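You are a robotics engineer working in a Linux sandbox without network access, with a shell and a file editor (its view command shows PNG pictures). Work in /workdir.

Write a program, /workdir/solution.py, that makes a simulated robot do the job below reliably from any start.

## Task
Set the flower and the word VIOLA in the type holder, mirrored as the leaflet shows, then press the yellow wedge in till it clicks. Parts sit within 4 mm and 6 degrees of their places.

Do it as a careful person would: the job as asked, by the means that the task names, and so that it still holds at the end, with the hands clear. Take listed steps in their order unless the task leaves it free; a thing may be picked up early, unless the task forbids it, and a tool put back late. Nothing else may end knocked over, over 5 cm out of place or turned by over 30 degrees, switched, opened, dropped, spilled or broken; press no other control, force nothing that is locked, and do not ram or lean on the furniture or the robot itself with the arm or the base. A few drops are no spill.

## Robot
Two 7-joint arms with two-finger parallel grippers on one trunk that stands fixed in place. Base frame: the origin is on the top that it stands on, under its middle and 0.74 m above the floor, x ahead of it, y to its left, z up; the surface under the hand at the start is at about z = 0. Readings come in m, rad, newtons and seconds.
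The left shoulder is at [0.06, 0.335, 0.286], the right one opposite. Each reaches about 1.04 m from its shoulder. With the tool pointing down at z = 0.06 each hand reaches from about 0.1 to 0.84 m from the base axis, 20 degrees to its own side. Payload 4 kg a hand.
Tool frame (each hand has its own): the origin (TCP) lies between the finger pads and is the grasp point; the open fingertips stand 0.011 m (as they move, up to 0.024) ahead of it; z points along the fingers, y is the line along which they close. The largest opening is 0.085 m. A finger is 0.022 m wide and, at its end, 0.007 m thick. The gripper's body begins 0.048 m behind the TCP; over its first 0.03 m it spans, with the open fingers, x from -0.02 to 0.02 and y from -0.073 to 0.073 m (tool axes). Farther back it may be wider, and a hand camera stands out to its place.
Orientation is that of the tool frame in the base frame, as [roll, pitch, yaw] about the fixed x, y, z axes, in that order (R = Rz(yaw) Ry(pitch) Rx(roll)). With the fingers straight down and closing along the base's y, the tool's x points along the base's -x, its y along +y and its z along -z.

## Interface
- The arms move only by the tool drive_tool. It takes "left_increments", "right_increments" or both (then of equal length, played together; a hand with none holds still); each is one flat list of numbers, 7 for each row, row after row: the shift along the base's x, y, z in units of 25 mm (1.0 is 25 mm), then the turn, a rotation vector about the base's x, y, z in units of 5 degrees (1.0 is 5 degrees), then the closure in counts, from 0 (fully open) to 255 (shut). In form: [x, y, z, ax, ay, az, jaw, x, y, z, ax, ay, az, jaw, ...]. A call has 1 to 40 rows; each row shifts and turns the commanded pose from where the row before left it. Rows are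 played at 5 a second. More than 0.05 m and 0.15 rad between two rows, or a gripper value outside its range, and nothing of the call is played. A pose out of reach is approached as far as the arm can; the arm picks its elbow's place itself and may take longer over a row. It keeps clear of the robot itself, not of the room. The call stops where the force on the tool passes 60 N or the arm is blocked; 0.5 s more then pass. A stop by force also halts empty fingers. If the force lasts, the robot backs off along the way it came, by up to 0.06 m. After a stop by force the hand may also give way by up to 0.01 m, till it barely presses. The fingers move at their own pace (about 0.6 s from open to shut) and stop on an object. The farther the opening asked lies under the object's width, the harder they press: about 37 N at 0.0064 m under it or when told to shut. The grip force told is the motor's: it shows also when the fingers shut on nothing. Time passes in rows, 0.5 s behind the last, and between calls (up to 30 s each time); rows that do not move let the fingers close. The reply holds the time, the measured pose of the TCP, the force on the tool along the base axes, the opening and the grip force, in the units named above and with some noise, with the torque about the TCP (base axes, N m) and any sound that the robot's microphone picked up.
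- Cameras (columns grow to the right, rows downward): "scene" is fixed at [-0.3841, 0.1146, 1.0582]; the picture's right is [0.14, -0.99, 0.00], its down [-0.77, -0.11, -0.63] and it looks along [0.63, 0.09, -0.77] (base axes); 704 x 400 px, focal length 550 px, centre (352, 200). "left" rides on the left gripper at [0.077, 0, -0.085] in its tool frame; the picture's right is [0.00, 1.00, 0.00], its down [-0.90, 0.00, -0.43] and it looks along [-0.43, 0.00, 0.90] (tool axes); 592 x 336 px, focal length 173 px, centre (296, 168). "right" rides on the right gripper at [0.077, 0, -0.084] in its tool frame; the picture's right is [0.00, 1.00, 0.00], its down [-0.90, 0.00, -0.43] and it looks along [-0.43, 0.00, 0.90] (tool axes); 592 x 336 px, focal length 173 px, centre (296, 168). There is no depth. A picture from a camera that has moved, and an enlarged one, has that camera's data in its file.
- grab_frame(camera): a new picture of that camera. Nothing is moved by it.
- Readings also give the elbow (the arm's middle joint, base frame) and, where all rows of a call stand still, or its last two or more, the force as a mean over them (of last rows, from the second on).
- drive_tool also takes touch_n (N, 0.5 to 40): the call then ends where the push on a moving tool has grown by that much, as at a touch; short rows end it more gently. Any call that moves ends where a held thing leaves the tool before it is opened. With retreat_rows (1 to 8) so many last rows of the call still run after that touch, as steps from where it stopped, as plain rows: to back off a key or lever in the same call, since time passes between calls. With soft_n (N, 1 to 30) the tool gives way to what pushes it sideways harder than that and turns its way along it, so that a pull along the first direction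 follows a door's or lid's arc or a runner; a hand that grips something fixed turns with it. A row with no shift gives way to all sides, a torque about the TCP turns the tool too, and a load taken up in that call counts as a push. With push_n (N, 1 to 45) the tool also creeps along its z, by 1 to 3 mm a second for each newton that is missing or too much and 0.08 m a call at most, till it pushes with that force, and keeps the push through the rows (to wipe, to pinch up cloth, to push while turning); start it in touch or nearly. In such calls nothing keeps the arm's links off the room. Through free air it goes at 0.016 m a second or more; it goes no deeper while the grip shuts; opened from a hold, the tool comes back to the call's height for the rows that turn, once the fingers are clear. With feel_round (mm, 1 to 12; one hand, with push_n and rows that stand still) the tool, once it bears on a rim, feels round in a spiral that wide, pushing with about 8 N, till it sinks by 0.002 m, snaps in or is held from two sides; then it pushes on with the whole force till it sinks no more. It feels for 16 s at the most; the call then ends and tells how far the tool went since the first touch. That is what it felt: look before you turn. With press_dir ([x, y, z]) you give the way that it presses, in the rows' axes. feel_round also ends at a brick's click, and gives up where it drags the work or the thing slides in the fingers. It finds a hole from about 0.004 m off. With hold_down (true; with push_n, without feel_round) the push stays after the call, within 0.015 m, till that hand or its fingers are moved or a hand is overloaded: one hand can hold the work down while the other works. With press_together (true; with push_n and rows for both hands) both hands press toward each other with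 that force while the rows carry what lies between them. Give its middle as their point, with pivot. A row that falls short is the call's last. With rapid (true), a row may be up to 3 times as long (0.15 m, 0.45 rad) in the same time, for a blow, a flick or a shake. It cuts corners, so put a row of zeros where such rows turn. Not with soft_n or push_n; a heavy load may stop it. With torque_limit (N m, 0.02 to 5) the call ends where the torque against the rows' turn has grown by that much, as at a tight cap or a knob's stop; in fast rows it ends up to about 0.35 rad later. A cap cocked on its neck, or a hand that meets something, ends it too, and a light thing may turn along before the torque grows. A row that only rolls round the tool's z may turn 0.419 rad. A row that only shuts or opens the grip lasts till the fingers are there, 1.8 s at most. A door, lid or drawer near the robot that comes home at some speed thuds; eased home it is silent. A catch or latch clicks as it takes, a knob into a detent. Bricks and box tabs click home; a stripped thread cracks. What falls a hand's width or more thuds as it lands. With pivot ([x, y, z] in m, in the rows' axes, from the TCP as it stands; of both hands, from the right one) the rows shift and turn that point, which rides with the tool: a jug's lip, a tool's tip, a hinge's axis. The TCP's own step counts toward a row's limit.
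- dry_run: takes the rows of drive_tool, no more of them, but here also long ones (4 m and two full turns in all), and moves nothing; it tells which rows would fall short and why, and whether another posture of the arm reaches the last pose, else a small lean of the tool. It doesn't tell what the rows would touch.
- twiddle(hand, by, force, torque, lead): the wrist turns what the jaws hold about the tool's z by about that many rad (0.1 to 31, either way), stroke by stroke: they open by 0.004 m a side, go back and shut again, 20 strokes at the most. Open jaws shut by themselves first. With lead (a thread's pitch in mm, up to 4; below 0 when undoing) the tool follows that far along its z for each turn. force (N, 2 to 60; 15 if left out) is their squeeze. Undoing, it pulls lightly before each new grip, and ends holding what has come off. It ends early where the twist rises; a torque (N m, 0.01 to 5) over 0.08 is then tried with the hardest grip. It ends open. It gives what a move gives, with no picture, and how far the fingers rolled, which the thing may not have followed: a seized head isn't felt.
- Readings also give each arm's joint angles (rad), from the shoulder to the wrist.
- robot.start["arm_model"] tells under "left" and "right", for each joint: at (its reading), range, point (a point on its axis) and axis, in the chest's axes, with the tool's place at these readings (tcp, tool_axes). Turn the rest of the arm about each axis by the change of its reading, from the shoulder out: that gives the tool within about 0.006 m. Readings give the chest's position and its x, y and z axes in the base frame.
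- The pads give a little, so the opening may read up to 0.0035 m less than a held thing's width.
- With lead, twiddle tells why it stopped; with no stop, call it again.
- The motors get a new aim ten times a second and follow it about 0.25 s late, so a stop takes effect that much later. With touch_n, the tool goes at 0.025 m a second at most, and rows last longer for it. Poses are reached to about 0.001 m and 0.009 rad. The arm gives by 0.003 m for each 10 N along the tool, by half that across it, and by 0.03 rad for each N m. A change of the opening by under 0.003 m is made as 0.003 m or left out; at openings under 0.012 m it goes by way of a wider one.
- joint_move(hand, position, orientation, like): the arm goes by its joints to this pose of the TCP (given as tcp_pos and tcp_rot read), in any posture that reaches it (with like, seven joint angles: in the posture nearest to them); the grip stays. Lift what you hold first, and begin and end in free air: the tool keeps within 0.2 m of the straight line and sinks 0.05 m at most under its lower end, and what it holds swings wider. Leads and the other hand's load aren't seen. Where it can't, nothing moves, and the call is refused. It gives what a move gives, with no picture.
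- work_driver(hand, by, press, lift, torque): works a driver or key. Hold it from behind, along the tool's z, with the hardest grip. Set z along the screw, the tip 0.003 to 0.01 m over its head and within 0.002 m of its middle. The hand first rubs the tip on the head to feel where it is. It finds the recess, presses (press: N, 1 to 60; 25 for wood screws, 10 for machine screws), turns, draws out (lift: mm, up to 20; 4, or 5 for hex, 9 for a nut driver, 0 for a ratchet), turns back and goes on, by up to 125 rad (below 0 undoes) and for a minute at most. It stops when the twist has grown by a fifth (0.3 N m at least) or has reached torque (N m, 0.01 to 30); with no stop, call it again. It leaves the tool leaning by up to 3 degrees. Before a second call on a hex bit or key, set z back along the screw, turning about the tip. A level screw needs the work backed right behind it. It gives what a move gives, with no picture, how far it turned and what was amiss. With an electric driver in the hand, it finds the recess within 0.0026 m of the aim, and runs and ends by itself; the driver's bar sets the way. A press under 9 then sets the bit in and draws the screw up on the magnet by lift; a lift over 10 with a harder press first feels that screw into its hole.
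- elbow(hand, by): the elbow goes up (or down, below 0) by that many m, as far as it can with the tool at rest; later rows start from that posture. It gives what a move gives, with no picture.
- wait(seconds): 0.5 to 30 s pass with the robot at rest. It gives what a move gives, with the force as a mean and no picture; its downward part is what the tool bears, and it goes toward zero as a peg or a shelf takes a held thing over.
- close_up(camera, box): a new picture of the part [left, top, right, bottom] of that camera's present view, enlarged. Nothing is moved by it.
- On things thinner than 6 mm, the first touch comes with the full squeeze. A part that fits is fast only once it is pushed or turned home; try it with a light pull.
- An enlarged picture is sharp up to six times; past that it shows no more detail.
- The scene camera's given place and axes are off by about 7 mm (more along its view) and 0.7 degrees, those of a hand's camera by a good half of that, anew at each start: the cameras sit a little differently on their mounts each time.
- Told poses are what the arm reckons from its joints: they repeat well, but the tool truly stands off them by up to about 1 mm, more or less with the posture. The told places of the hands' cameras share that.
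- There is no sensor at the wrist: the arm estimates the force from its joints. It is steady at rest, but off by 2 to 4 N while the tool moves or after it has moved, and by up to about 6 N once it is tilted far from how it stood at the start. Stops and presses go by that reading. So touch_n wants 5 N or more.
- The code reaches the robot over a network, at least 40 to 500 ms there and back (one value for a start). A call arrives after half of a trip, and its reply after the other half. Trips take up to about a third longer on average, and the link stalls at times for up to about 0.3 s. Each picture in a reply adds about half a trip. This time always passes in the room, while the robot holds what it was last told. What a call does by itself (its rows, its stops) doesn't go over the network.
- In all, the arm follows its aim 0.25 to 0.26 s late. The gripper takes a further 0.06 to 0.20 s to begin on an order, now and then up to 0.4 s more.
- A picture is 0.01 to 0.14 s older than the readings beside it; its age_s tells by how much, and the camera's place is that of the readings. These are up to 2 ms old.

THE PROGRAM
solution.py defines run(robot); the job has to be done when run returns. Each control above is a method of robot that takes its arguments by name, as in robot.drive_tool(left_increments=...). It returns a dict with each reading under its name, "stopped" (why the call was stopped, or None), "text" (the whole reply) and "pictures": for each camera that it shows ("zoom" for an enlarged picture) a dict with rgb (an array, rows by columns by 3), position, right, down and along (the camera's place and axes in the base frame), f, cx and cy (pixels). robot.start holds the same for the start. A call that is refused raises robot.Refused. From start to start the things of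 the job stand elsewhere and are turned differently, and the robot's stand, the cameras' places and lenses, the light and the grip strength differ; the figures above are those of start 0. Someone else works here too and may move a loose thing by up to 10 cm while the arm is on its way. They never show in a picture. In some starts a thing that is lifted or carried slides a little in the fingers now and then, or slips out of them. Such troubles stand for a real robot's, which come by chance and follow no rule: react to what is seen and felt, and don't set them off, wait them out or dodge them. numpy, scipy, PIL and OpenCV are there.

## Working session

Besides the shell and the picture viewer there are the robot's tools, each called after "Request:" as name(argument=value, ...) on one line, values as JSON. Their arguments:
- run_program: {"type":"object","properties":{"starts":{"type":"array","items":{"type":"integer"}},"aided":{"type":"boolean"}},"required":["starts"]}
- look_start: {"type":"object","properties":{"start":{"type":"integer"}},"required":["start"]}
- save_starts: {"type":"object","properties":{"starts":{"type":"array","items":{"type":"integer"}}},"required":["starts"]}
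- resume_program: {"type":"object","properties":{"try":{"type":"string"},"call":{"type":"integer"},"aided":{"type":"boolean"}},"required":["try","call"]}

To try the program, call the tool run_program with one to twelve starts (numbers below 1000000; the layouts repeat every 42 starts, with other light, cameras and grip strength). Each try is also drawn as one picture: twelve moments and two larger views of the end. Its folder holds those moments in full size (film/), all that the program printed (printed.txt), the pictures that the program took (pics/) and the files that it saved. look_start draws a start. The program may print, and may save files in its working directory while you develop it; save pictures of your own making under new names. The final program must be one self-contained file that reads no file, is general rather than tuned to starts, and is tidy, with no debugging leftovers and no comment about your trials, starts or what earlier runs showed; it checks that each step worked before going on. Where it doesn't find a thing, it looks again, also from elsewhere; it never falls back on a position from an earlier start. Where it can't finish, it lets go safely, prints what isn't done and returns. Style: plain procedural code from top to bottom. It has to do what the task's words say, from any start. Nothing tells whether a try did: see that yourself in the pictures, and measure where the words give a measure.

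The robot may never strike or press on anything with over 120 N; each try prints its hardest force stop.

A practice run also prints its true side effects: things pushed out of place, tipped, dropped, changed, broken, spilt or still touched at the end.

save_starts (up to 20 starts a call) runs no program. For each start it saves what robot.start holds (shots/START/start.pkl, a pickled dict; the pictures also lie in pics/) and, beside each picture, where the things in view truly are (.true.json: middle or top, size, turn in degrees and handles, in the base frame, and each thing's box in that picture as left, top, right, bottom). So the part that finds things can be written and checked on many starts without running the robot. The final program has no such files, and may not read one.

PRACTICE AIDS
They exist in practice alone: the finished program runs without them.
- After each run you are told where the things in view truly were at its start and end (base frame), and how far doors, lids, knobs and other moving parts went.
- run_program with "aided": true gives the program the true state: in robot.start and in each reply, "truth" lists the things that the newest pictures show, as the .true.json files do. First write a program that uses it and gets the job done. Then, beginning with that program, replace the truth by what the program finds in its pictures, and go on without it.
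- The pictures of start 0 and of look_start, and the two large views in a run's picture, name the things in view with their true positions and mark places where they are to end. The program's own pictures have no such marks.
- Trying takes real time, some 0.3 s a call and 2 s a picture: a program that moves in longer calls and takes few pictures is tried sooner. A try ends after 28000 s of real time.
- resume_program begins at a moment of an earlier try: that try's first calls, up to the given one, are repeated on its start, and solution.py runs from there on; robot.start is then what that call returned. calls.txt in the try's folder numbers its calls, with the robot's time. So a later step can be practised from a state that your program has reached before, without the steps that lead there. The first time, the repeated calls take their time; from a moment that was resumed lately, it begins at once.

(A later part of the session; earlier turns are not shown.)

```bash
cd /workdir; cat src/a_head* src/b_arm*
```

```text
"""Sets the flower and the word VIOLA in the type holder, mirrored, and locks the line with the wedge.

The hand cameras are calibrated on their own finger pads and survey the table. Then one part after
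the other is taken, measured in the hand, lowered into the channel and slid up to its neighbour.
A part that cannot go there in one move (it lies on its side, as the wedge does, or no grip suits
both places) is first set down on a free spot of the table and taken again. A part that has slipped
out of the fingers or was moved is sought anew, also on the holder, and goes the same way.

Poses are 4 x 4 matrices and lengths are in metres. The holder's x points to its white dot and its
y to the top of the letters. A part's frame lies in the middle of its body and, once the part is
set, has the holder's axes.
"""
from functools import lru_cache
from itertools import product
from types import SimpleNamespace

import cv2
import numpy as np
from scipy import ndimage
from scipy.spatial import ConvexHull
from scipy.spatial.transform import Rotation

MM, DEG = 0.001, np.pi / 180
UP = np.array([0.0, 0.0, 1.0])

# The parts: the line from the white dot on, the sizes (with the spare letters), the raised faces.
LINE = ('flower', 'V', 'I', 'O', 'L', 'A', 'wedge')
WIDTHS = {'flower': 22, 'V': 21, 'I': 12, 'O': 23, 'L': 17, 'A': 21.5, 'T': 19, 'F': 16}
HALF = {name: np.array([width / 2, 14, 12]) * MM for name, width in WIDTHS.items()}
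HALF['wedge'] = np.array([8, 14, 15]) * MM
REVERSIBLE = ('I', 'O', 'wedge')
RELIEF, STROKE, BEVEL = 3 * MM, 3.5 * MM, 0.25 * MM
FACES = {
    'flower': [[(5.6 * np.sin(a) + 1.2 * np.sin(b), 5.6 * np.cos(a) + 1.2 * np.cos(b))
                for b in np.arange(5) * 90 * DEG] + [(0, 0)] for a in np.arange(5) * 72 * DEG],
    'V': [[(-6.3, 9), (0, -9.2), (6.3, 9)]],
    'I': [[(0, -9), (0, 9)]],
    'O': [[(7.7 * np.cos(a), 8.65 * np.sin(a)) for a in np.arange(17) * 22.5 * DEG]],
    'L': [[(4.7, 9), (4.7, -8.6), (-5, -8.6)]],
    'A': [[(-6.5, -9), (0, 9.2), (6.5, -9)], [(-4, -4.1), (4, -4.1)]],
    'T': [[(-6, 8.6), (6, 8.6)], [(0, 8.6), (0, -9)]],
    'F': [[(4.2, -9), (4.2, 8.6), (-4.6, 8.6)], [(4.2, 0), (-2.3, 0)]],
    'wedge': [],
}

# The holder: the channel's floor, the top of its walls, the face of its brass stop.
FLOOR, RIM, STOP = 16 * MM, 27 * MM, 67 * MM

# The robot. Balls (x, y, z, radius in the tool frame) wrap the gripper; a finger's y counts from its pad.
HANDS = ('left', 'right')
OPEN, TIP, PAD = 85.1 * MM, 23.5 * MM, 11 * MM
FINGER_BALLS = np.array([(x, y, z, r) for x in (-7, 0, 7) for y, z, r in ((3.5, 19, 5), (5, 11, 6), (6, 2, 7))]
                        + [(0, 6, -10, 13), (0, 13, -24, 17), (0, 22, -48, 21), (0, 30, -73, 22)]) * MM
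BODY_BALLS = np.array([(0, 0, -72, 32), (81, 0, -99, 20), (55, 0, -115, 12), (-40, 0, -100, 26), (56, 22, -150, 26),
                       (56, -22, -150, 26)] + [(0, 0, z, 42) for z in (-115, -150, -190, -230, -270)]) * MM
PARK = np.array([0, -0.3, 0, 1.2, 0, 1.7, 0])
LOOKOUTS = np.array([[0, -0.1, 0, 1.35, 0, 1.9, 0], [0.7, -0.1, 0, 1.7, 0, 1.7, 0], [-0.5, -0.2, 0, 1.7, 0, 1.8, 0],
                     [0.5, 0.1, 0, 1.6, 0, 2.0, 1.5], [0.3, -0.2, 0, 1.9, 0, 1.6, -1.5]])
MOUNT = np.array([[0, -0.9026, -0.4305, 0.077], [1, 0, 0, 0], [0, -0.4305, 0.9026, -0.085], [0, 0, 0, 1]])

# Handling: the height of the look before each descent, the height from which that goes straight down,
# the play of the open jaws, and the gap left to the neighbour when a block is lowered.
HOVER, PLUNGE, PLAY, STANDOFF = 80 * MM, 33 * MM, 9 * MM, 6 * MM

# The map of the room, the heights of what stands in it, and how far at least the leaflet leans back.
CELL, CORNER, CELLS = 0.01, np.array([-1.0, -1.5]), (240, 300)
LOW_THINGS, TALL_THINGS, LEAN = 0.066, 0.28, 0.45

# What a pixel can show, and how well that (columns) suits what should be there (rows).
TABLE, WOOD, RED, YELLOW, OTHER = range(5)
WARM = (WOOD, RED, YELLOW)
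LIKENESS = np.array([[1, 0, -1, 0, 0.5], [0, 1, -0.5, 0, 0.5], [-5, -9, 10, -9, 0.5], [0, 0.5, -1, 1, 0.5]])

JOB = SimpleNamespace()


class Trouble(Exception):
    """The job cannot go on."""


# ---------------------------------------------------------------- geometry

def about(axis, angle):
    """Rotation matrices about the x, y or z axis (0, 1, 2), for one angle or an array of them."""
    cos, sin = np.cos(angle), np.sin(angle)
    matrix = np.zeros(np.shape(angle) + (3, 3))
    i, j = (axis + 1) % 3, (axis + 2) % 3
    matrix[..., axis, axis], matrix[..., i, i], matrix[..., j, j] = 1, cos, cos
    matrix[..., i, j], matrix[..., j, i] = -sin, sin
    return matrix


def pose_of(rotation=np.eye(3), position=(0, 0, 0)):
    pose = np.zeros(np.broadcast_shapes(np.shape(rotation)[:-2], np.shape(position)[:-1]) + (4, 4))
    pose[..., :3, :3], pose[..., :3, 3], pose[..., 3, 3] = rotation, position, 1
    return pose


def twist(offset):
    """The pose of a shift and a rotation vector, given as six numbers."""
    return pose_of(Rotation.from_rotvec(offset[3:]).as_matrix(), offset[:3])


def shifted(pose, shift):
    return pose_of(pose[:3, :3], pose[:3, 3] + shift)


def apply(pose, points):
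    return points @ pose[..., :3, :3].swapaxes(-1, -2) + pose[..., None, :3, 3]


def between(first, second):
    """The second pose as seen from the first."""
    return np.linalg.inv(first) @ second


def apart(first, second):
    """The distance and the angle between two poses."""
    change = between(first, second)
    return np.linalg.norm(change[:3, 3]), Rotation.from_matrix(change[:3, :3]).magnitude()


def close_to(first, second, distance, angle):
    return np.less(apart(first, second), (distance, angle)).all()


def grid(*axes):
    return np.stack(np.meshgrid(*axes, indexing='ij'), -1)


def solid(pose, half, rounding=0.0):
    """A box with rounded edges; with a half size of zero across, it is a rod or a ball."""
    return np.linalg.inv(pose), np.array(half, float), rounding


def gaps_to(solids, points):
    """The distance from each point to the nearest of the solids."""
    nearest = np.full(points.shape[:-1], np.inf)
    for inverse, half, rounding in solids:
        outside = np.maximum(np.abs(apply(inverse, points)) - half, 0)
        nearest = np.minimum(nearest, np.linalg.norm(outside, axis=-1) - rounding)
    return nearest


# ---------------------------------------------------------------- the arms

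def read_arm(model, chest):
    """An arm's joints as they lie when it points straight up, their senses and their ranges."""
    points, axes = np.vstack([model['point'], model['tcp']]), np.array(model['axis'], float)
    for i in range(7):
        back = Rotation.from_rotvec(-axes[i] * model['at'][i]).as_matrix()
        points[i + 1:] = (points[i + 1:] - points[i]) @ back.T + points[i]
        axes[i + 1:] = axes[i + 1:] @ back.T
    return SimpleNamespace(points=points + chest, sense=np.sign(axes.sum(1)), range=np.array(model['range']))


def link_frames(hand, joints):
    """For each posture, the frames of the seven joints and of the tool."""
    arm = JOB.arms[hand]
    angles = np.atleast_2d(joints) * arm.sense
    rotation, position, frames = np.eye(3), arm.points[0], []
    for i in range(7):
        rotation = rotation @ about(1 if i % 2 else 2, angles[:, i])
        frames.append(pose_of(rotation, position))
        position = position + rotation @ (arm.points[i + 1] - arm.points[i])
    return np.stack(frames + [pose_of(rotation @ about(2, np.pi), position)], 1)


def settle(hand, joints, goal):
    """Bend each posture as little as is needed to put the tool at the goal; also tells which got there."""
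    for _ in range(3):
        frames = link_frames(hand, joints)
        axes = np.stack([frames[:, i, :3, 1 if i % 2 else 2] for i in range(7)], 1) * JOB.arms[hand].sense[:, None]
        slopes = np.concatenate([np.cross(axes, frames[:, 7:, :3, 3] - frames[:, :7, :3, 3]), 0.3 * axes], 2)
        turn = 0.5 * np.cross(frames[:, 7, :3, :3], goal[:3, :3], axis=-2).sum(-1)
        miss = np.concatenate([goal[:3, 3] - frames[:, 7, :3, 3], 0.3 * turn], 1)
        square = slopes.transpose(0, 2, 1) @ slopes + 1e-4 * np.eye(6)
        joints = joints + (slopes @ np.linalg.solve(square, miss[..., None]))[..., 0]
    return joints, np.linalg.norm(miss, axis=1) < 3 * MM


def joint_room(hand, joints):
    """How far each posture is from the nearest end of a joint."""
    ends = JOB.arms[hand].range
    return np.minimum(joints - ends[:, 0], ends[:, 1] - joints).min(1)


def ball_joint_angles(rotation, side):
    """The turns about z, y and z that make up each rotation, with the middle one to the given side."""
    return np.column_stack([np.arctan2(side * rotation[:, 1, 2], side * rotation[:, 0, 2]),
                            side * np.arccos(np.clip(rotation[:, 2, 2], -1, 1)),
                            np.arctan2(side * rotation[:, 2, 1], -side * rotation[:, 2, 0])])


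def postures(hand, goal):
    """The postures that put the tool at the goal, with the elbow swung round in steps."""
    arm = JOB.arms[hand]
    upper, fore, last = np.diff(arm.points[1::2, 2])
    span = goal[:3, 3] - last * goal[:3, 2] - [*arm.points[0, :2], arm.points[1, 2]]
    reach = np.linalg.norm(span)
    if not upper - fore < reach < upper + fore - 0.01:
        return np.zeros((0, 7))
    bend = np.arccos((reach ** 2 - upper ** 2 - fore ** 2) / (2 * upper * fore))
    lift = np.arctan2(fore * np.sin(bend), upper + fore * np.cos(bend))
    shoulder = (about(2, np.arctan2(span[1], span[0])) @ about(1, np.arccos(span[2] / reach))
                @ about(2, np.arange(-84, 85, 12) * DEG) @ about(1, -lift))
    wrist = (shoulder @ about(1, bend)).transpose(0, 2, 1) @ goal[:3, :3] @ about(2, np.pi)
    joints = np.vstack([np.column_stack([ball_joint_angles(shoulder, a), np.full(len(shoulder), bend),
                                         ball_joint_angles(wrist, b)]) for a, b in product((1, -1), (1, -1))])
    joints, there = settle(hand, joints * arm.sense, goal)
    return joints[there & (joint_room(hand, joints) > 0.04)]


def tool_balls(gap):
    fingers = FINGER_BALLS + [0, gap / 2, 0, 0]
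    return np.vstack([fingers, fingers * [1, -1, 1, 1], BODY_BALLS])


def rod(start, end, radius):
    along = np.subtract(end, start)
    rotation = Rotation.align_vectors([along], [UP])[0].as_matrix()
    return solid(pose_of(rotation, start + along / 2), (0, 0, np.linalg.norm(along) / 2), radius)


def robot_solids(other, joints):
    """What an arm has to keep clear of: the mast, both arm bases and the other arm in this posture."""
    solids = [rod((0, 0, 0), (0, 0, 0.05), 0.047), solid(pose_of(position=(-0.02, 0, 0.097)), (0.09, 0.026, 0.009)),
              rod((-0.005, 0, 0.1), (-0.2, 0, 1), 0.02)]
    for arm in JOB.arms.values():
        shoulder = np.array([*arm.points[0, :2], arm.points[1, 2]])
        solids += [rod(shoulder * [1, 1, 0], shoulder, 0.048), solid(pose_of(position=shoulder), (0, 0, 0), 0.07)]
    corners = link_frames(other, joints)[0, 1::2, :3, 3]
    return solids + [rod(*corners[i:i + 2], radius) for i, radius in enumerate((0.07, 0.07, 0.1))]


def on_map(layer, points):
    cells = np.clip(((points[..., :2] - CORNER) / CELL).astype(int), 0, np.array(CELLS) - 1)
    return layer[cells[..., 0], cells[..., 1]]


def clearance(hand, joints, gap, floor, robot):
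    """For each posture, the room beyond the safety margins; below 0 it is not safe.

    The columns tell it for the robot, the arm itself, the walls, tall things and the floor given.
    """
    frames, balls = link_frames(hand, joints), tool_balls(gap)
    shoulder, elbow, wrist = (frames[:, i, None, :3, 3] for i in (1, 3, 5))
    steps = np.linspace(0.25, 1, 4)[:, None]
    tool = apply(frames[:, 7], balls[:, :3])
    centres = np.concatenate([shoulder + (elbow - shoulder) * steps[1:], elbow + (wrist - elbow) * steps, tool], 1)
    radii = np.concatenate([[0.065, 0.07, 0.09, 0.07, 0.06, 0.055, 0.06], balls[:, 3]])
    heights = centres[..., 2] - radii
    upper_arm = [solid(frames[:, 2], (0, 0, 0.21), 0.05)]
    feet = centres - LEAN * np.minimum(centres[..., 2:], TALL_THINGS) * JOB.back
    to_tall = np.maximum(on_map(JOB.to_tall, centres), on_map(JOB.to_tall, feet) / np.hypot(1, LEAN))
    return np.column_stack([(gaps_to(robot, centres) - radii).min(1) - 0.006,
                            (gaps_to(upper_arm, tool) - balls[:, 3]).min(1) - 0.006,
                            (on_map(JOB.to_wall, centres) - radii).min(1) - 0.01,
                            np.maximum(to_tall - radii, heights - TALL_THINGS).min(1) - 0.008,
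                            heights.min(1) - floor])


def route(hand, goal, attempt):
    """Postures to pass through on the way to a goal posture, or None.

    Each attempt gives another way; the first ones keep the widest berth from walls and tall things.
    """
    def room(joints):
        return clearance(hand, joints, gap_of(hand), LOW_THINGS, robot)

    def free(first, last):
        way = room(np.linspace(first, last, int(np.abs(last - first).max() / 0.03) + 2))
        return (way >= np.minimum(way[[0, -1]].min(0), berth) - 3 * MM).all()

    start, robot = joints_of(hand), robot_solids(other_hand(hand), joints_of(other_hand(hand)))
    berth = np.array([0, 0, 0.01, 0.03, 0]) / (1 + attempt // 2)
    if room(goal).min() < min(room(PARK).min(), 0) - 3 * MM:
        return None
    if attempt % 2 == 0 and free(start, goal):
        return [goal]
    middle, random = (start + goal) / 2, np.random.default_rng(attempt)
    vias = middle + random.uniform(0, 0.9, (600, 1)) * (PARK - middle + random.normal(0, 0.7, (600, 7)))
    vias = vias[(joint_room(hand, vias) > 0.1) & (room(vias) > berth + 0.02).all(1)]
    firsts, lasts = [], []
    for via in vias[np.argsort(np.linalg.norm(vias - start, axis=1) + np.linalg.norm(vias - goal, axis=1))]:
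        from_start, to_goal = free(start, via), free(via, goal)
        if from_start and to_goal:
            return [via, goal]
        firsts, lasts = firsts + [via] * int(from_start), lasts + [via] * int(to_goal)
    return next(([first, last, goal] for first, last in product(firsts[:15], lasts[:15]) if free(first, last)), None)


# ---------------------------------------------------------------- moving

def other_hand(hand):
    return HANDS[1 - HANDS.index(hand)]


def joints_of(hand):
    return np.array(JOB.reading[hand + '_joint angles'])


def gap_of(hand):
    return JOB.reading[hand + '_finger_gap']


def tool_pose(hand):
    rotation = Rotation.from_euler('xyz', JOB.reading[hand + '_tcp_rot']).as_matrix()
    return pose_of(rotation, JOB.reading[hand + '_tcp_pos'])


def note_move(hand, reply, goal):
    """Keep the readings after a move, and the pose that the next rows start from; tells how far the goal still is."""
    JOB.reading = reply
    JOB.clicked |= 'snap' in reply['text'] or 'heard: click' in reply['text']
    miss = apart(tool_pose(hand), goal)[0]
    JOB.aims[hand] = tool_pose(hand) if reply['stopped'] or miss > 4 * MM else goal
    return miss


def rows_to(hand, goal, step):
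    """The rows of drive_tool for a straight move to the goal."""
    now = JOB.aims[hand]
    shift, turn = goal[:3, 3] - now[:3, 3], Rotation.from_matrix(goal[:3, :3] @ now[:3, :3].T).as_rotvec()
    count = int(max(min(np.linalg.norm(shift) / step, 35), np.linalg.norm(turn) / 0.1)) + 1
    return np.r_[shift / count / 0.025, turn / count / (5 * DEG), JOB.closure[hand]].tolist() * count


def drive(hand, goal, step=0.02, **options):
    """Move the tool straight to the goal; tells how far from it the tool stopped."""
    return note_move(hand, JOB.robot.drive_tool(**{hand + '_increments': rows_to(hand, goal, step)}, **options), goal)


def in_reach(hand, goal):
    return 'fall short' not in JOB.robot.dry_run(**{hand + '_increments': rows_to(hand, goal, 0.02)})['text']


def set_jaws(hand, gap):
    closure = round(255 * (1 - gap / OPEN))
    if closure != JOB.closure[hand]:
        JOB.closure[hand] = closure
        note_move(hand, JOB.robot.drive_tool(**{hand + '_increments': [0, 0, 0, 0, 0, 0, closure]}), JOB.aims[hand])


def follow(hand, way):
    """Take the arm through some postures, in hops short enough to stay on the checked way."""
    for via in way:
        start = joints_of(hand)
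        hops = int(np.abs((via - start) * [1, 1, 1, 1, 1, 1, 0.6]).max()) + 1
        for joints in np.linspace(start, via, hops + 1)[1:]:
            pose = link_frames(hand, joints)[0, 7]
            reply = JOB.robot.joint_move(hand=hand, position=pose[:3, 3].tolist(), like=joints.tolist(),
                                         orientation=Rotation.from_matrix(pose[:3, :3]).as_euler('xyz').tolist())
            if note_move(hand, reply, pose) > 0.01 or reply['stopped']:
                return False
    return True


def travel(hand, goal):
    """Take the arm to a goal posture, by another way if one is refused; tells whether it got there."""
    if np.abs(joints_of(hand) - goal).max() < 0.03:
        return True
    for way in filter(None, (route(hand, goal, attempt) for attempt in range(6))):
        try:
            return follow(hand, way)
        except JOB.robot.Refused:
            continue
    return False


def rise(hand, height):
    """Lift the tool straight up until it is at least so high."""
    now = JOB.aims[hand]
    if now[2, 3] < height - 2 * MM:
        drive(hand, shifted(now, (height - now[2, 3]) * UP))


def above(pose):
    """Where the tool waits over a pose: straight above it, unless that is too near to the mast."""
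    outward = pose[:3, 3] * [1, 1, 0]
    return shifted(pose, HOVER * UP + outward * max(0.125 / np.linalg.norm(outward) - 1, 0))


def retreat(hand, low):
    """Go back from a low pose to where the tool waits over it."""
    rise(hand, low[2, 3] + PLUNGE)
    drive(hand, above(low))


def park(hand):
    """Take a hand out of the other one's way; tells whether it got there."""
    rise(hand, 0.1)
    return travel(hand, PARK)
```

```bash
cd /workdir; cat src/c_cam* src/d_room* src/e_parts*
```

```text
# ---------------------------------------------------------------- the cameras

def look(hand, box=None):
    """A picture of a hand's camera, whole or enlarged, with the poses of the camera and of the tool."""
    if box is None:
        picture = JOB.robot.grab_frame(camera=hand)['pictures'][hand]
    else:
        picture = JOB.robot.close_up(camera=hand, box=[round(float(edge)) for edge in box])['pictures']['zoom']
    axes = np.column_stack([picture['right'], picture['down'], picture['along']])
    tool = pose_of(Rotation.from_matrix(axes @ MOUNT[:3, :3].T).as_matrix(), JOB.reading[hand + '_tcp_pos'])
    return SimpleNamespace(hand=hand, rgb=picture['rgb'], tool=tool, pose=tool @ JOB.mounts[hand], f=picture['f'],
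                           centre=np.array([picture['cx'], picture['cy']]))


def look_at(hand, point, width):
    """A picture enlarged so that it spans about this width at the point."""
    lens = JOB.robot.start['pictures'][hand]
    size = np.array(lens['rgb'].shape[1::-1])
    seen = apply(np.linalg.inv(tool_pose(hand) @ JOB.mounts[hand]), point)[0]
    half = size / 2 * np.clip(lens['f'] * width * np.linalg.norm(seen) / seen[2] ** 2 / size[0], 1 / 6, 1)
    middle = np.clip([lens['cx'], lens['cy']] + lens['f'] * seen[:2] / seen[2], half, size - half)
    return look(hand, [*(middle - half), *(middle + half)])


def project(view, points):
    seen = (points - view.pose[:3, 3]) @ view.pose[:3, :3]
    return view.centre + view.f * seen[..., :2] / np.maximum(seen[..., 2:], 1e-3)


def on_plane(view, pixel, point, normal=UP):
    """Where the ray through a pixel meets the plane through a point."""
    eye, ray = view.pose[:3, 3], view.pose[:3, :3] @ np.append(pixel - view.centre, view.f)
    return eye + ray * ((point - eye) @ normal) / (ray @ normal)


def pixel_size(view, point):
    return (point - view.pose[:3, 3]) @ view.pose[:3, 2] / view.f


def sample(image, pixels):
    """The image's values at these pixels, and 0 outside it."""
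    values = [ndimage.map_coordinates(layer, [pixels[..., 1] - 0.5, pixels[..., 0] - 0.5], order=1)
              for layer in np.atleast_3d(np.float32(image)).transpose(2, 0, 1)]
    return np.stack(values, -1) if image.ndim == 3 else values[0]


def pieces(start, end, count):
    """An edge cut into short pieces, without its very ends."""
    points = start + np.subtract(end, start) * np.linspace(0.14, 0.86, count + 1)[:, None]
    return np.stack([points[:-1], points[1:]], 1)


def normals_of(ends):
    along = ends[..., 1, :] - ends[..., 0, :]
    return along[..., ::-1] * [-1, 1] / (np.linalg.norm(along, axis=-1, keepdims=True) + 1e-9)


def best_on_edges(view, edges, poses, blur, handicaps=0):
    """Of many poses, the one that lays the edges best on the picture's."""
    image = cv2.GaussianBlur(np.sqrt(np.float32(view.rgb)), (0, 0), blur)
    ends = project(view, apply(poses, edges.reshape(-1, 3))).reshape(len(poses), -1, 2, 2)
    middles, normals = ends.mean(2), normals_of(ends)
    slopes = sum(sample(cv2.Sobel(image, -1, 1 - i, i), middles) * normals[..., i, None] for i in (0, 1))
    return poses[(np.minimum(np.linalg.norm(slopes, axis=2) * blur / 5, 1).sum(1) - handicaps).argmax()]


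def find_edges(view, ends, reach):
    """For each piece of an edge, the strongest edge of the picture beside it, and how clear that is."""
    normals, across = normals_of(ends), np.arange(-reach - 2.5, reach + 2.6, 0.5)
    pixels = np.linspace(ends[:, 0], ends[:, 1], 12, axis=1)[:, :, None] + normals[:, None, None] * across[:, None]
    inside = ((pixels > 1) & (pixels < np.array(view.rgb.shape[1::-1]) - 1)).all((1, 2, 3))
    profile = sample(np.sqrt(np.float32(view.rgb)), pixels).mean(1)
    slope = np.linalg.norm(ndimage.gaussian_filter1d(profile, 2, axis=1, order=1), axis=2)
    peak = slope[:, 5:-5].argmax(1) + 5
    before, top, after = (slope[np.arange(len(ends)), peak + i] for i in (-1, 0, 1))
    clear = inside & (top >= before) & (top >= after) & (top > 0.04)
    offset = across[peak] + np.where(clear, 0.25 * (before - after) / (before - 2 * top + after - 1e-9), 0)
    return ends.mean(1) + normals * offset[:, None], normals, clear * np.minimum(top / 0.2, 1), inside


def fit_edges(view, edges, pose, spread, reach):
    """Move a pose, within its spread (shift and turn, own axes), till the edges lie on the picture's.

    The edges are sought up to reach (pixels) away. Also tells what share of those in view were found.
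    """
    offset, middles, spread = np.zeros(6), edges.mean(1), np.maximum(spread, 1e-6)
    for reach in np.geomspace(max(reach, 2), 2, 5):
        found, normals, clear, inside = find_edges(view, project(view, apply(pose @ twist(offset), edges)), reach)
        for _ in range(3):
            trials = pose @ np.array([twist(offset + change) for change in 1e-5 * np.eye(7, 6, -1)])
            misses = ((project(view, apply(trials, middles)) - found) * normals).sum(2)
            miss, slopes = misses[0], (misses[1:] - misses[0]) / 1e-5
            weights = 4 * clear / (1 + (miss / (0.3 * reach)) ** 2)
            offset -= np.linalg.solve(slopes * weights @ slopes.T + np.diag(spread ** -2),
                                      slopes @ (weights * miss) + offset / spread ** 2)
    return pose @ twist(offset), ((clear > 0) & (np.abs(miss) < 1.2)).sum() / max(inside.sum(), 1)


def pad_edges():
    """The edges of the open finger pads and of the palm, in the tool frame."""
    edges = [((11, 44.6, -25.4), (11, 44.6, 9.1), 5), ((11, 49.85, -25.4), (11, 49.85, 9.1), 5),
             ((11, 44.6, -25.4), (11, 49.85, -25.4), 1), ((11, 44.6, 9.06), (11, 49.85, 9.06), 1),
             ((-9.95, 42.6, -25.4), (-9.95, 42.6, 7), 5), ((-8, 42.6, 11.17), (8, 42.6, 11.17), 2),
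             ((9.21, 9, -47.21), (9.21, 14.5, -47.21), 2)]
    one_side = np.concatenate([pieces(*edge) for edge in edges]) * MM
    return np.concatenate([one_side, one_side * [1, -1, 1]])


def calibrate(hand):
    """Find how a camera truly sits on its mount, from where it sees the open fingers."""
    view = look(hand, (160, 182, 432, 336))
    edges, steps = apply(np.linalg.inv(MOUNT), pad_edges()), np.arange(-12, 12.1, 0.8) * MM
    rough = best_on_edges(view, edges, view.pose @ pose_of(position=grid(steps, steps, steps).reshape(-1, 3)), 2)
    pose, share = fit_edges(view, edges, rough, np.array([4, 4, 4, 7, 7, 7]) * MM, 5)
    if share > 0.7:
        JOB.mounts[hand] = MOUNT @ between(pose, view.pose)
    return share > 0.7


# ---------------------------------------------------------------- colours and the room

def chroma(view):
    """For each pixel, the logarithms of red over green and of green over blue."""
    logs = np.log(cv2.GaussianBlur(np.float32(view.rgb), (0, 0), 0.7) + 6)
    return logs[..., :2] - logs[..., 1:]


def learn_tint(view):
    """Take the table's colour in this camera from the stretch in front of the robot."""
    spots = grid(np.linspace(0.15, 0.4, 30), np.linspace(-0.25, 0.25, 50), [0])
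    JOB.tints[view.hand] = np.median(sample(chroma(view), project(view, spots)).reshape(-1, 2), 0)


def materials(view):
    """For each pixel, what it shows, going by its colour beside the table's."""
    if not hasattr(view, 'materials'):
        red, yellow = (chroma(view) - JOB.tints[view.hand]).transpose(2, 0, 1)
        warm = (red + yellow > 0.5) & (view.rgb.max(2) > 20)
        shade = np.select([red - yellow > 0.7, yellow > np.minimum(red, 0.56)], [RED, YELLOW], WOOD)
        view.materials = np.select([warm, np.hypot(red, yellow) < 0.16], [shade, TABLE], OTHER)
    return view.materials


def disc(radius):
    return cv2.getStructuringElement(cv2.MORPH_ELLIPSE, (2 * radius + 1, 2 * radius + 1))


def bare_table(view):
    """The wide stretches of table in a picture."""
    table = cv2.morphologyEx(np.uint8((materials(view) == TABLE) & (view.rgb[..., 1] > 30)), cv2.MORPH_OPEN, disc(2))
    _, labels, stats, _ = cv2.connectedComponentsWithStats(table)
    return table * (stats[labels, cv2.CC_STAT_AREA] > 5000)


def map_room(views):
    """Map how far each spot is from the table's edges, the walls, tall things and things of any kind.

    The table's edge nearest to the robot is open; the others count as walls. Wide patches where no
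    view shows the table count as tall things.
    """
    cells = grid(*(CORNER[i] + (np.arange(CELLS[i]) + 0.5) * CELL for i in (0, 1)), [0])[:, :, 0]
    bare = np.any([sample(bare_table(view), project(view, cells)) > 0.5 for view in views], 0)
    corners = cv2.boxPoints(cv2.minAreaRect(np.float32(cells[bare][:, :2])))
    normals = normals_of(np.stack([corners, np.roll(corners, -1, 0)], 1))
    normals *= np.sign(((corners.mean(0) - corners) * normals).sum(1))[:, None]
    inside = ((cells[:, :, None, :2] - corners) * normals).sum(3)
    front = on_map(inside, np.zeros(3)).argmin()
    JOB.back, JOB.to_edge, JOB.to_wall = np.append(normals[front], 0), inside.min(2), np.delete(inside, front, 2).min(2)
    feet = [solid(pose_of(position=arm.points[0] * [1, 1, 0]), (0, 0, 0), 0.12) for arm in JOB.arms.values()]
    hidden = np.uint8(~bare & (JOB.to_edge > 0) & (gaps_to(feet + [solid(pose_of(), (0, 0, 0), 0.12)], cells) > 0))
    tall = hidden & cv2.dilate(cv2.erode(hidden, disc(5)), disc(8))
    JOB.to_tall = ndimage.distance_transform_edt(tall == 0) * CELL
    JOB.to_thing = ndimage.distance_transform_edt(bare) * CELL
# ---------------------------------------------------------------- recognising the parts

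@lru_cache(maxsize=None)
def model_of(name):
    """A part's corners, faces and edges, and the outlines of its raised face."""
    x, y, z = HALF[name]
    rings = [(5 * MM, 12.4 * MM, -z), (x, y, -8 * MM), (x, y, z)] if name == 'wedge' else [(x, y, -z), (x, y, z)]
    rings = np.array(rings)[:, None] * [(1, 1, 1), (-1, 1, 1), (-1, -1, 1), (1, -1, 1)]
    rings -= BEVEL * np.sign(rings)
    corners = rings.reshape(-1, 3)
    ends = [(ring[i - 1], ring[i]) for ring in rings for i in range(4)] + list(zip(corners, corners[4:]))
    face = np.zeros((300, 300), np.uint8)
    for stroke in FACES[name]:
        cv2.polylines(face, [np.int32(np.array(stroke) * 10 + 150)], False, 1, round(STROKE / MM * 10))
    outlines = [(cv2.approxPolyDP(outline, 2, True)[:, 0] - 150) * 0.1 * MM
                for outline in cv2.findContours(face, cv2.RETR_LIST, cv2.CHAIN_APPROX_NONE)[0]]
    relief = [[np.column_stack([outline, np.full(len(outline), z + height)]) for outline in outlines]
              for height in (RELIEF / 3, RELIEF)]
    strokes = (np.argwhere(cv2.erode(face, disc(10)))[:, ::-1] - 150) * 0.1 * MM
    strokes = np.column_stack([strokes, np.full(len(strokes), z + RELIEF)])[::len(strokes) // 8 + 1]
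    edges = np.concatenate([pieces(a, b, int(np.linalg.norm(b - a) / (7 * MM)) + 1) for a, b in ends])
    return SimpleNamespace(corners=corners, faces=ConvexHull(corners).equations, edges=edges, relief=relief,
                           strokes=strokes, points=np.vstack([corners, *relief[1]]))


def height_of(name, rotation):
    """How far a part's middle lies above its lowest point."""
    return -(model_of(name).points @ rotation[2]).min()


def turns_needed(pose):
    """How many quarter turns a part is from standing upright."""
    return round(1 - pose[2, 2])


def part_solid(name, pose):
    relief = 0 if name == 'wedge' else RELIEF / 2
    return solid(pose @ pose_of(position=relief * UP), HALF[name] + relief * UP)


def sketch(canvas, view, name, pose):
    """Draw the materials that a part would show; in the channel, the walls hide its foot."""
    def pixels(points):
        return np.int32((project(view, np.maximum(apply(pose, points), lowest)) - 0.5) * 16)

    in_channel = np.less(np.abs(between(JOB.holder, pose)[:2, 3]), (STOP, 5 * MM)).all()
    model, lowest = model_of(name), (-np.inf, -np.inf, RIM * in_channel)
    body = [([cv2.convexHull(pixels(model.corners))], YELLOW if name == 'wedge' else WOOD)]
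    relief = [([pixels(outline) for outline in layer], RED) for layer in model.relief if layer]
    face_in_view = between(pose, view.pose)[2, 3] > HALF[name][2]
    for outlines, material in body + relief if face_in_view else relief + body:
        cv2.fillPoly(canvas, outlines, material, shift=4)
    return canvas


def known_parts():
    """The parts whose places are known, loose or set."""
    return [*JOB.places.items(), *((name, JOB.holder @ slot_of(name)) for name in JOB.set)]


def sketch_known(canvas, view):
    """Draw the brass stop and the known parts, the nearest last."""
    brass = apply(JOB.holder, grid((STOP, 80 * MM), (-15 * MM, 15 * MM), (FLOOR, RIM)).reshape(-1, 3))
    cv2.fillPoly(canvas, [cv2.convexHull(np.int32(project(view, brass)))], YELLOW)
    for name, pose in sorted(known_parts(), key=lambda part: -apart(view.pose, part[1])[0]):
        if between(view.pose, pose)[2, 3] > 0.04:
            sketch(canvas, view, name, pose)
    return canvas


def matches(view, point, guesses, reach, grain):
    """Shift each guess (name, pose) across the line of sight till its colours suit the picture best.

    Gives (score, name, pose), the best first. What the known parts explain is no gain to a guess.
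    """
    eye, margin = view.pose[:3, 3], int(reach / grain)
    rotation = Rotation.align_vectors([point - eye], [view.pose[:3, 2]])[0].as_matrix() @ view.pose[:3, :3]
    size = 2 * (int(0.028 / grain) + margin)
    patch = SimpleNamespace(pose=pose_of(rotation, eye), f=np.linalg.norm(point - eye) / grain,
                            centre=np.full(2, size / 2))
    steps = (np.arange(size) + 0.5 - size / 2) * grain
    pixels = project(view, point + grid(steps, steps)[..., ::-1] @ rotation[:, :2].T) - 0.5
    seen = ndimage.map_coordinates(materials(view), [pixels[..., 1], pixels[..., 0]], order=0, cval=OTHER)
    behind = sketch_known(np.zeros((size, size), np.uint8), patch)
    gains = np.float32(LIKENESS[1:, seen] - LIKENESS[behind, seen]).transpose(1, 2, 0) * grain ** 2
    found = []
    for name, pose in guesses:
        drawn = sketch(np.zeros_like(behind), patch, name, pose)[margin:size - margin, margin:size - margin]
        scores = cv2.matchTemplate(gains, np.eye(4, 3, -1, np.float32)[drawn], cv2.TM_CCORR)
        _, score, _, place = cv2.minMaxLoc(scores, disc(margin))
        found.append((score, name, shifted(pose, rotation[:, :2] @ (np.array(place) - margin) * grain)))
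    return sorted(found, key=lambda match: -match[0])


def agreement(view, name, pose):
    """The share of a part's body, and of its raised face, that shows the right colour; the lesser of the two."""
    drawn, seen = sketch(np.zeros(view.rgb.shape[:2], np.uint8), view, name, pose), materials(view)
    sliver = (0.15 if turns_needed(pose) else 0.05) * np.count_nonzero(drawn)
    shown = [material for material in WARM if (drawn == material).sum() > sliver]
    return min((np.mean(seen[drawn == material] == material) for material in shown), default=0)


def spill(view, pose):
    """The share of yellow in a band round the wedge, which is high if the thing there is larger than the wedge."""
    drawn, size = sketch(np.zeros(view.rgb.shape[:2], np.uint8), view, 'wedge', pose), pixel_size(view, pose[:3, 3])
    distance = ndimage.distance_transform_edt(drawn == 0) * size
    band = (distance > 2.5 * MM) & (distance < 8 * MM)
    return np.count_nonzero(materials(view)[band] == YELLOW) / max(band.sum(), 1)


def in_sight(view, points, solids):
    """Which of the points are hidden neither by the solids nor by the known parts or the fingers."""
    pad = gap_of(view.hand) / 2 / MM
    gripper = [((0, pad + 8, 4), (11, 7, 19)), ((0, pad + 24, -40), (20, 22, 25)), ((0, 30, -90), (20, 30, 43))]
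    solids = solids + [solid(pose, HALF[name] - BEVEL) for name, pose in known_parts()] + [
        solid(view.tool @ pose_of(position=np.multiply(middle, (1, side, 1)) * MM), np.multiply(half, MM))
        for (middle, half), side in product(gripper, (-1, 1))]
    rays = view.pose[:3, 3] - points
    rays /= np.linalg.norm(rays, axis=1, keepdims=True)
    return gaps_to(solids, points[:, None] + rays[:, None] * np.arange(1, 110, 2)[:, None] * MM).min(1) > 0


def visible_edges(view, name, pose):
    """Those of a part's edges that the camera can see."""
    model = model_of(name)
    middles = model.edges.mean(1)
    nudged = middles + 1e-3 * (between(pose, view.pose)[:3, 3] - middles)
    outside = (nudged @ model.faces[:, :3].T + model.faces[:, 3]).max(1) > 0.01 * MM
    return model.edges[outside & in_sight(view, apply(pose, middles), holder_solids())]


def fit_part(view, name, pose, spread):
    """Lay a part's edges on the picture's."""
    edges = visible_edges(view, name, pose)
    if len(edges) < 4:
        return pose, 0
    return fit_edges(view, edges, pose, spread, 1.5 * MM / pixel_size(view, pose[:3, 3]))


def favour(name, pose):
    """A fallen part can look alike in different ways of lying, so the way in which it was last seen gets a bonus."""
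    if name in JOB.earlier and turns_needed(pose) and close_to(pose, JOB.earlier[name], 12 * MM, 15 * DEG):
        return (110 * (name != 'wedge') + 30 * JOB.surprises) * MM ** 2
    return 0


def recognise(view, point, kinds):
    """Which of the kinds (name, resting turn) lies on the table near the point, and how: (score, name, pose)."""
    def resting(name, rotation, through):
        return pose_of(rotation, on_plane(view, project(view, through), height_of(name, rotation) * UP))

    guesses = [(name, resting(name, rotation, point)) for name, rest in kinds
               for rotation in about(2, np.arange(0, 360, 10) * DEG) @ rest]
    found, best = matches(view, point, guesses, 12 * MM, 0.7 * MM), []
    for _, name, pose in sorted(found, key=lambda match: -match[0] - favour(*match[1:])):
        if len(best) < 5 and all(name != old or apart(pose, where)[1] > 25 * DEG for old, where in best):
            best.append((name, resting(name, pose[:3, :3], pose[:3, 3])))
    fitted = []
    for name, pose in best:
        upward = np.abs(pose[2, :3])
        pose, share = fit_part(view, name, pose, np.r_[3 * MM * (1 - upward), 0.1 * upward])
        score = matches(view, best[0][1][:3, 3], [(name, pose)], 1 * MM, 0.25 * MM)[0][0]
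        fitted.append((score + 200 * MM ** 2 * share + favour(name, pose), name, pose))
    return max(fitted, key=lambda fit: fit[0])
```

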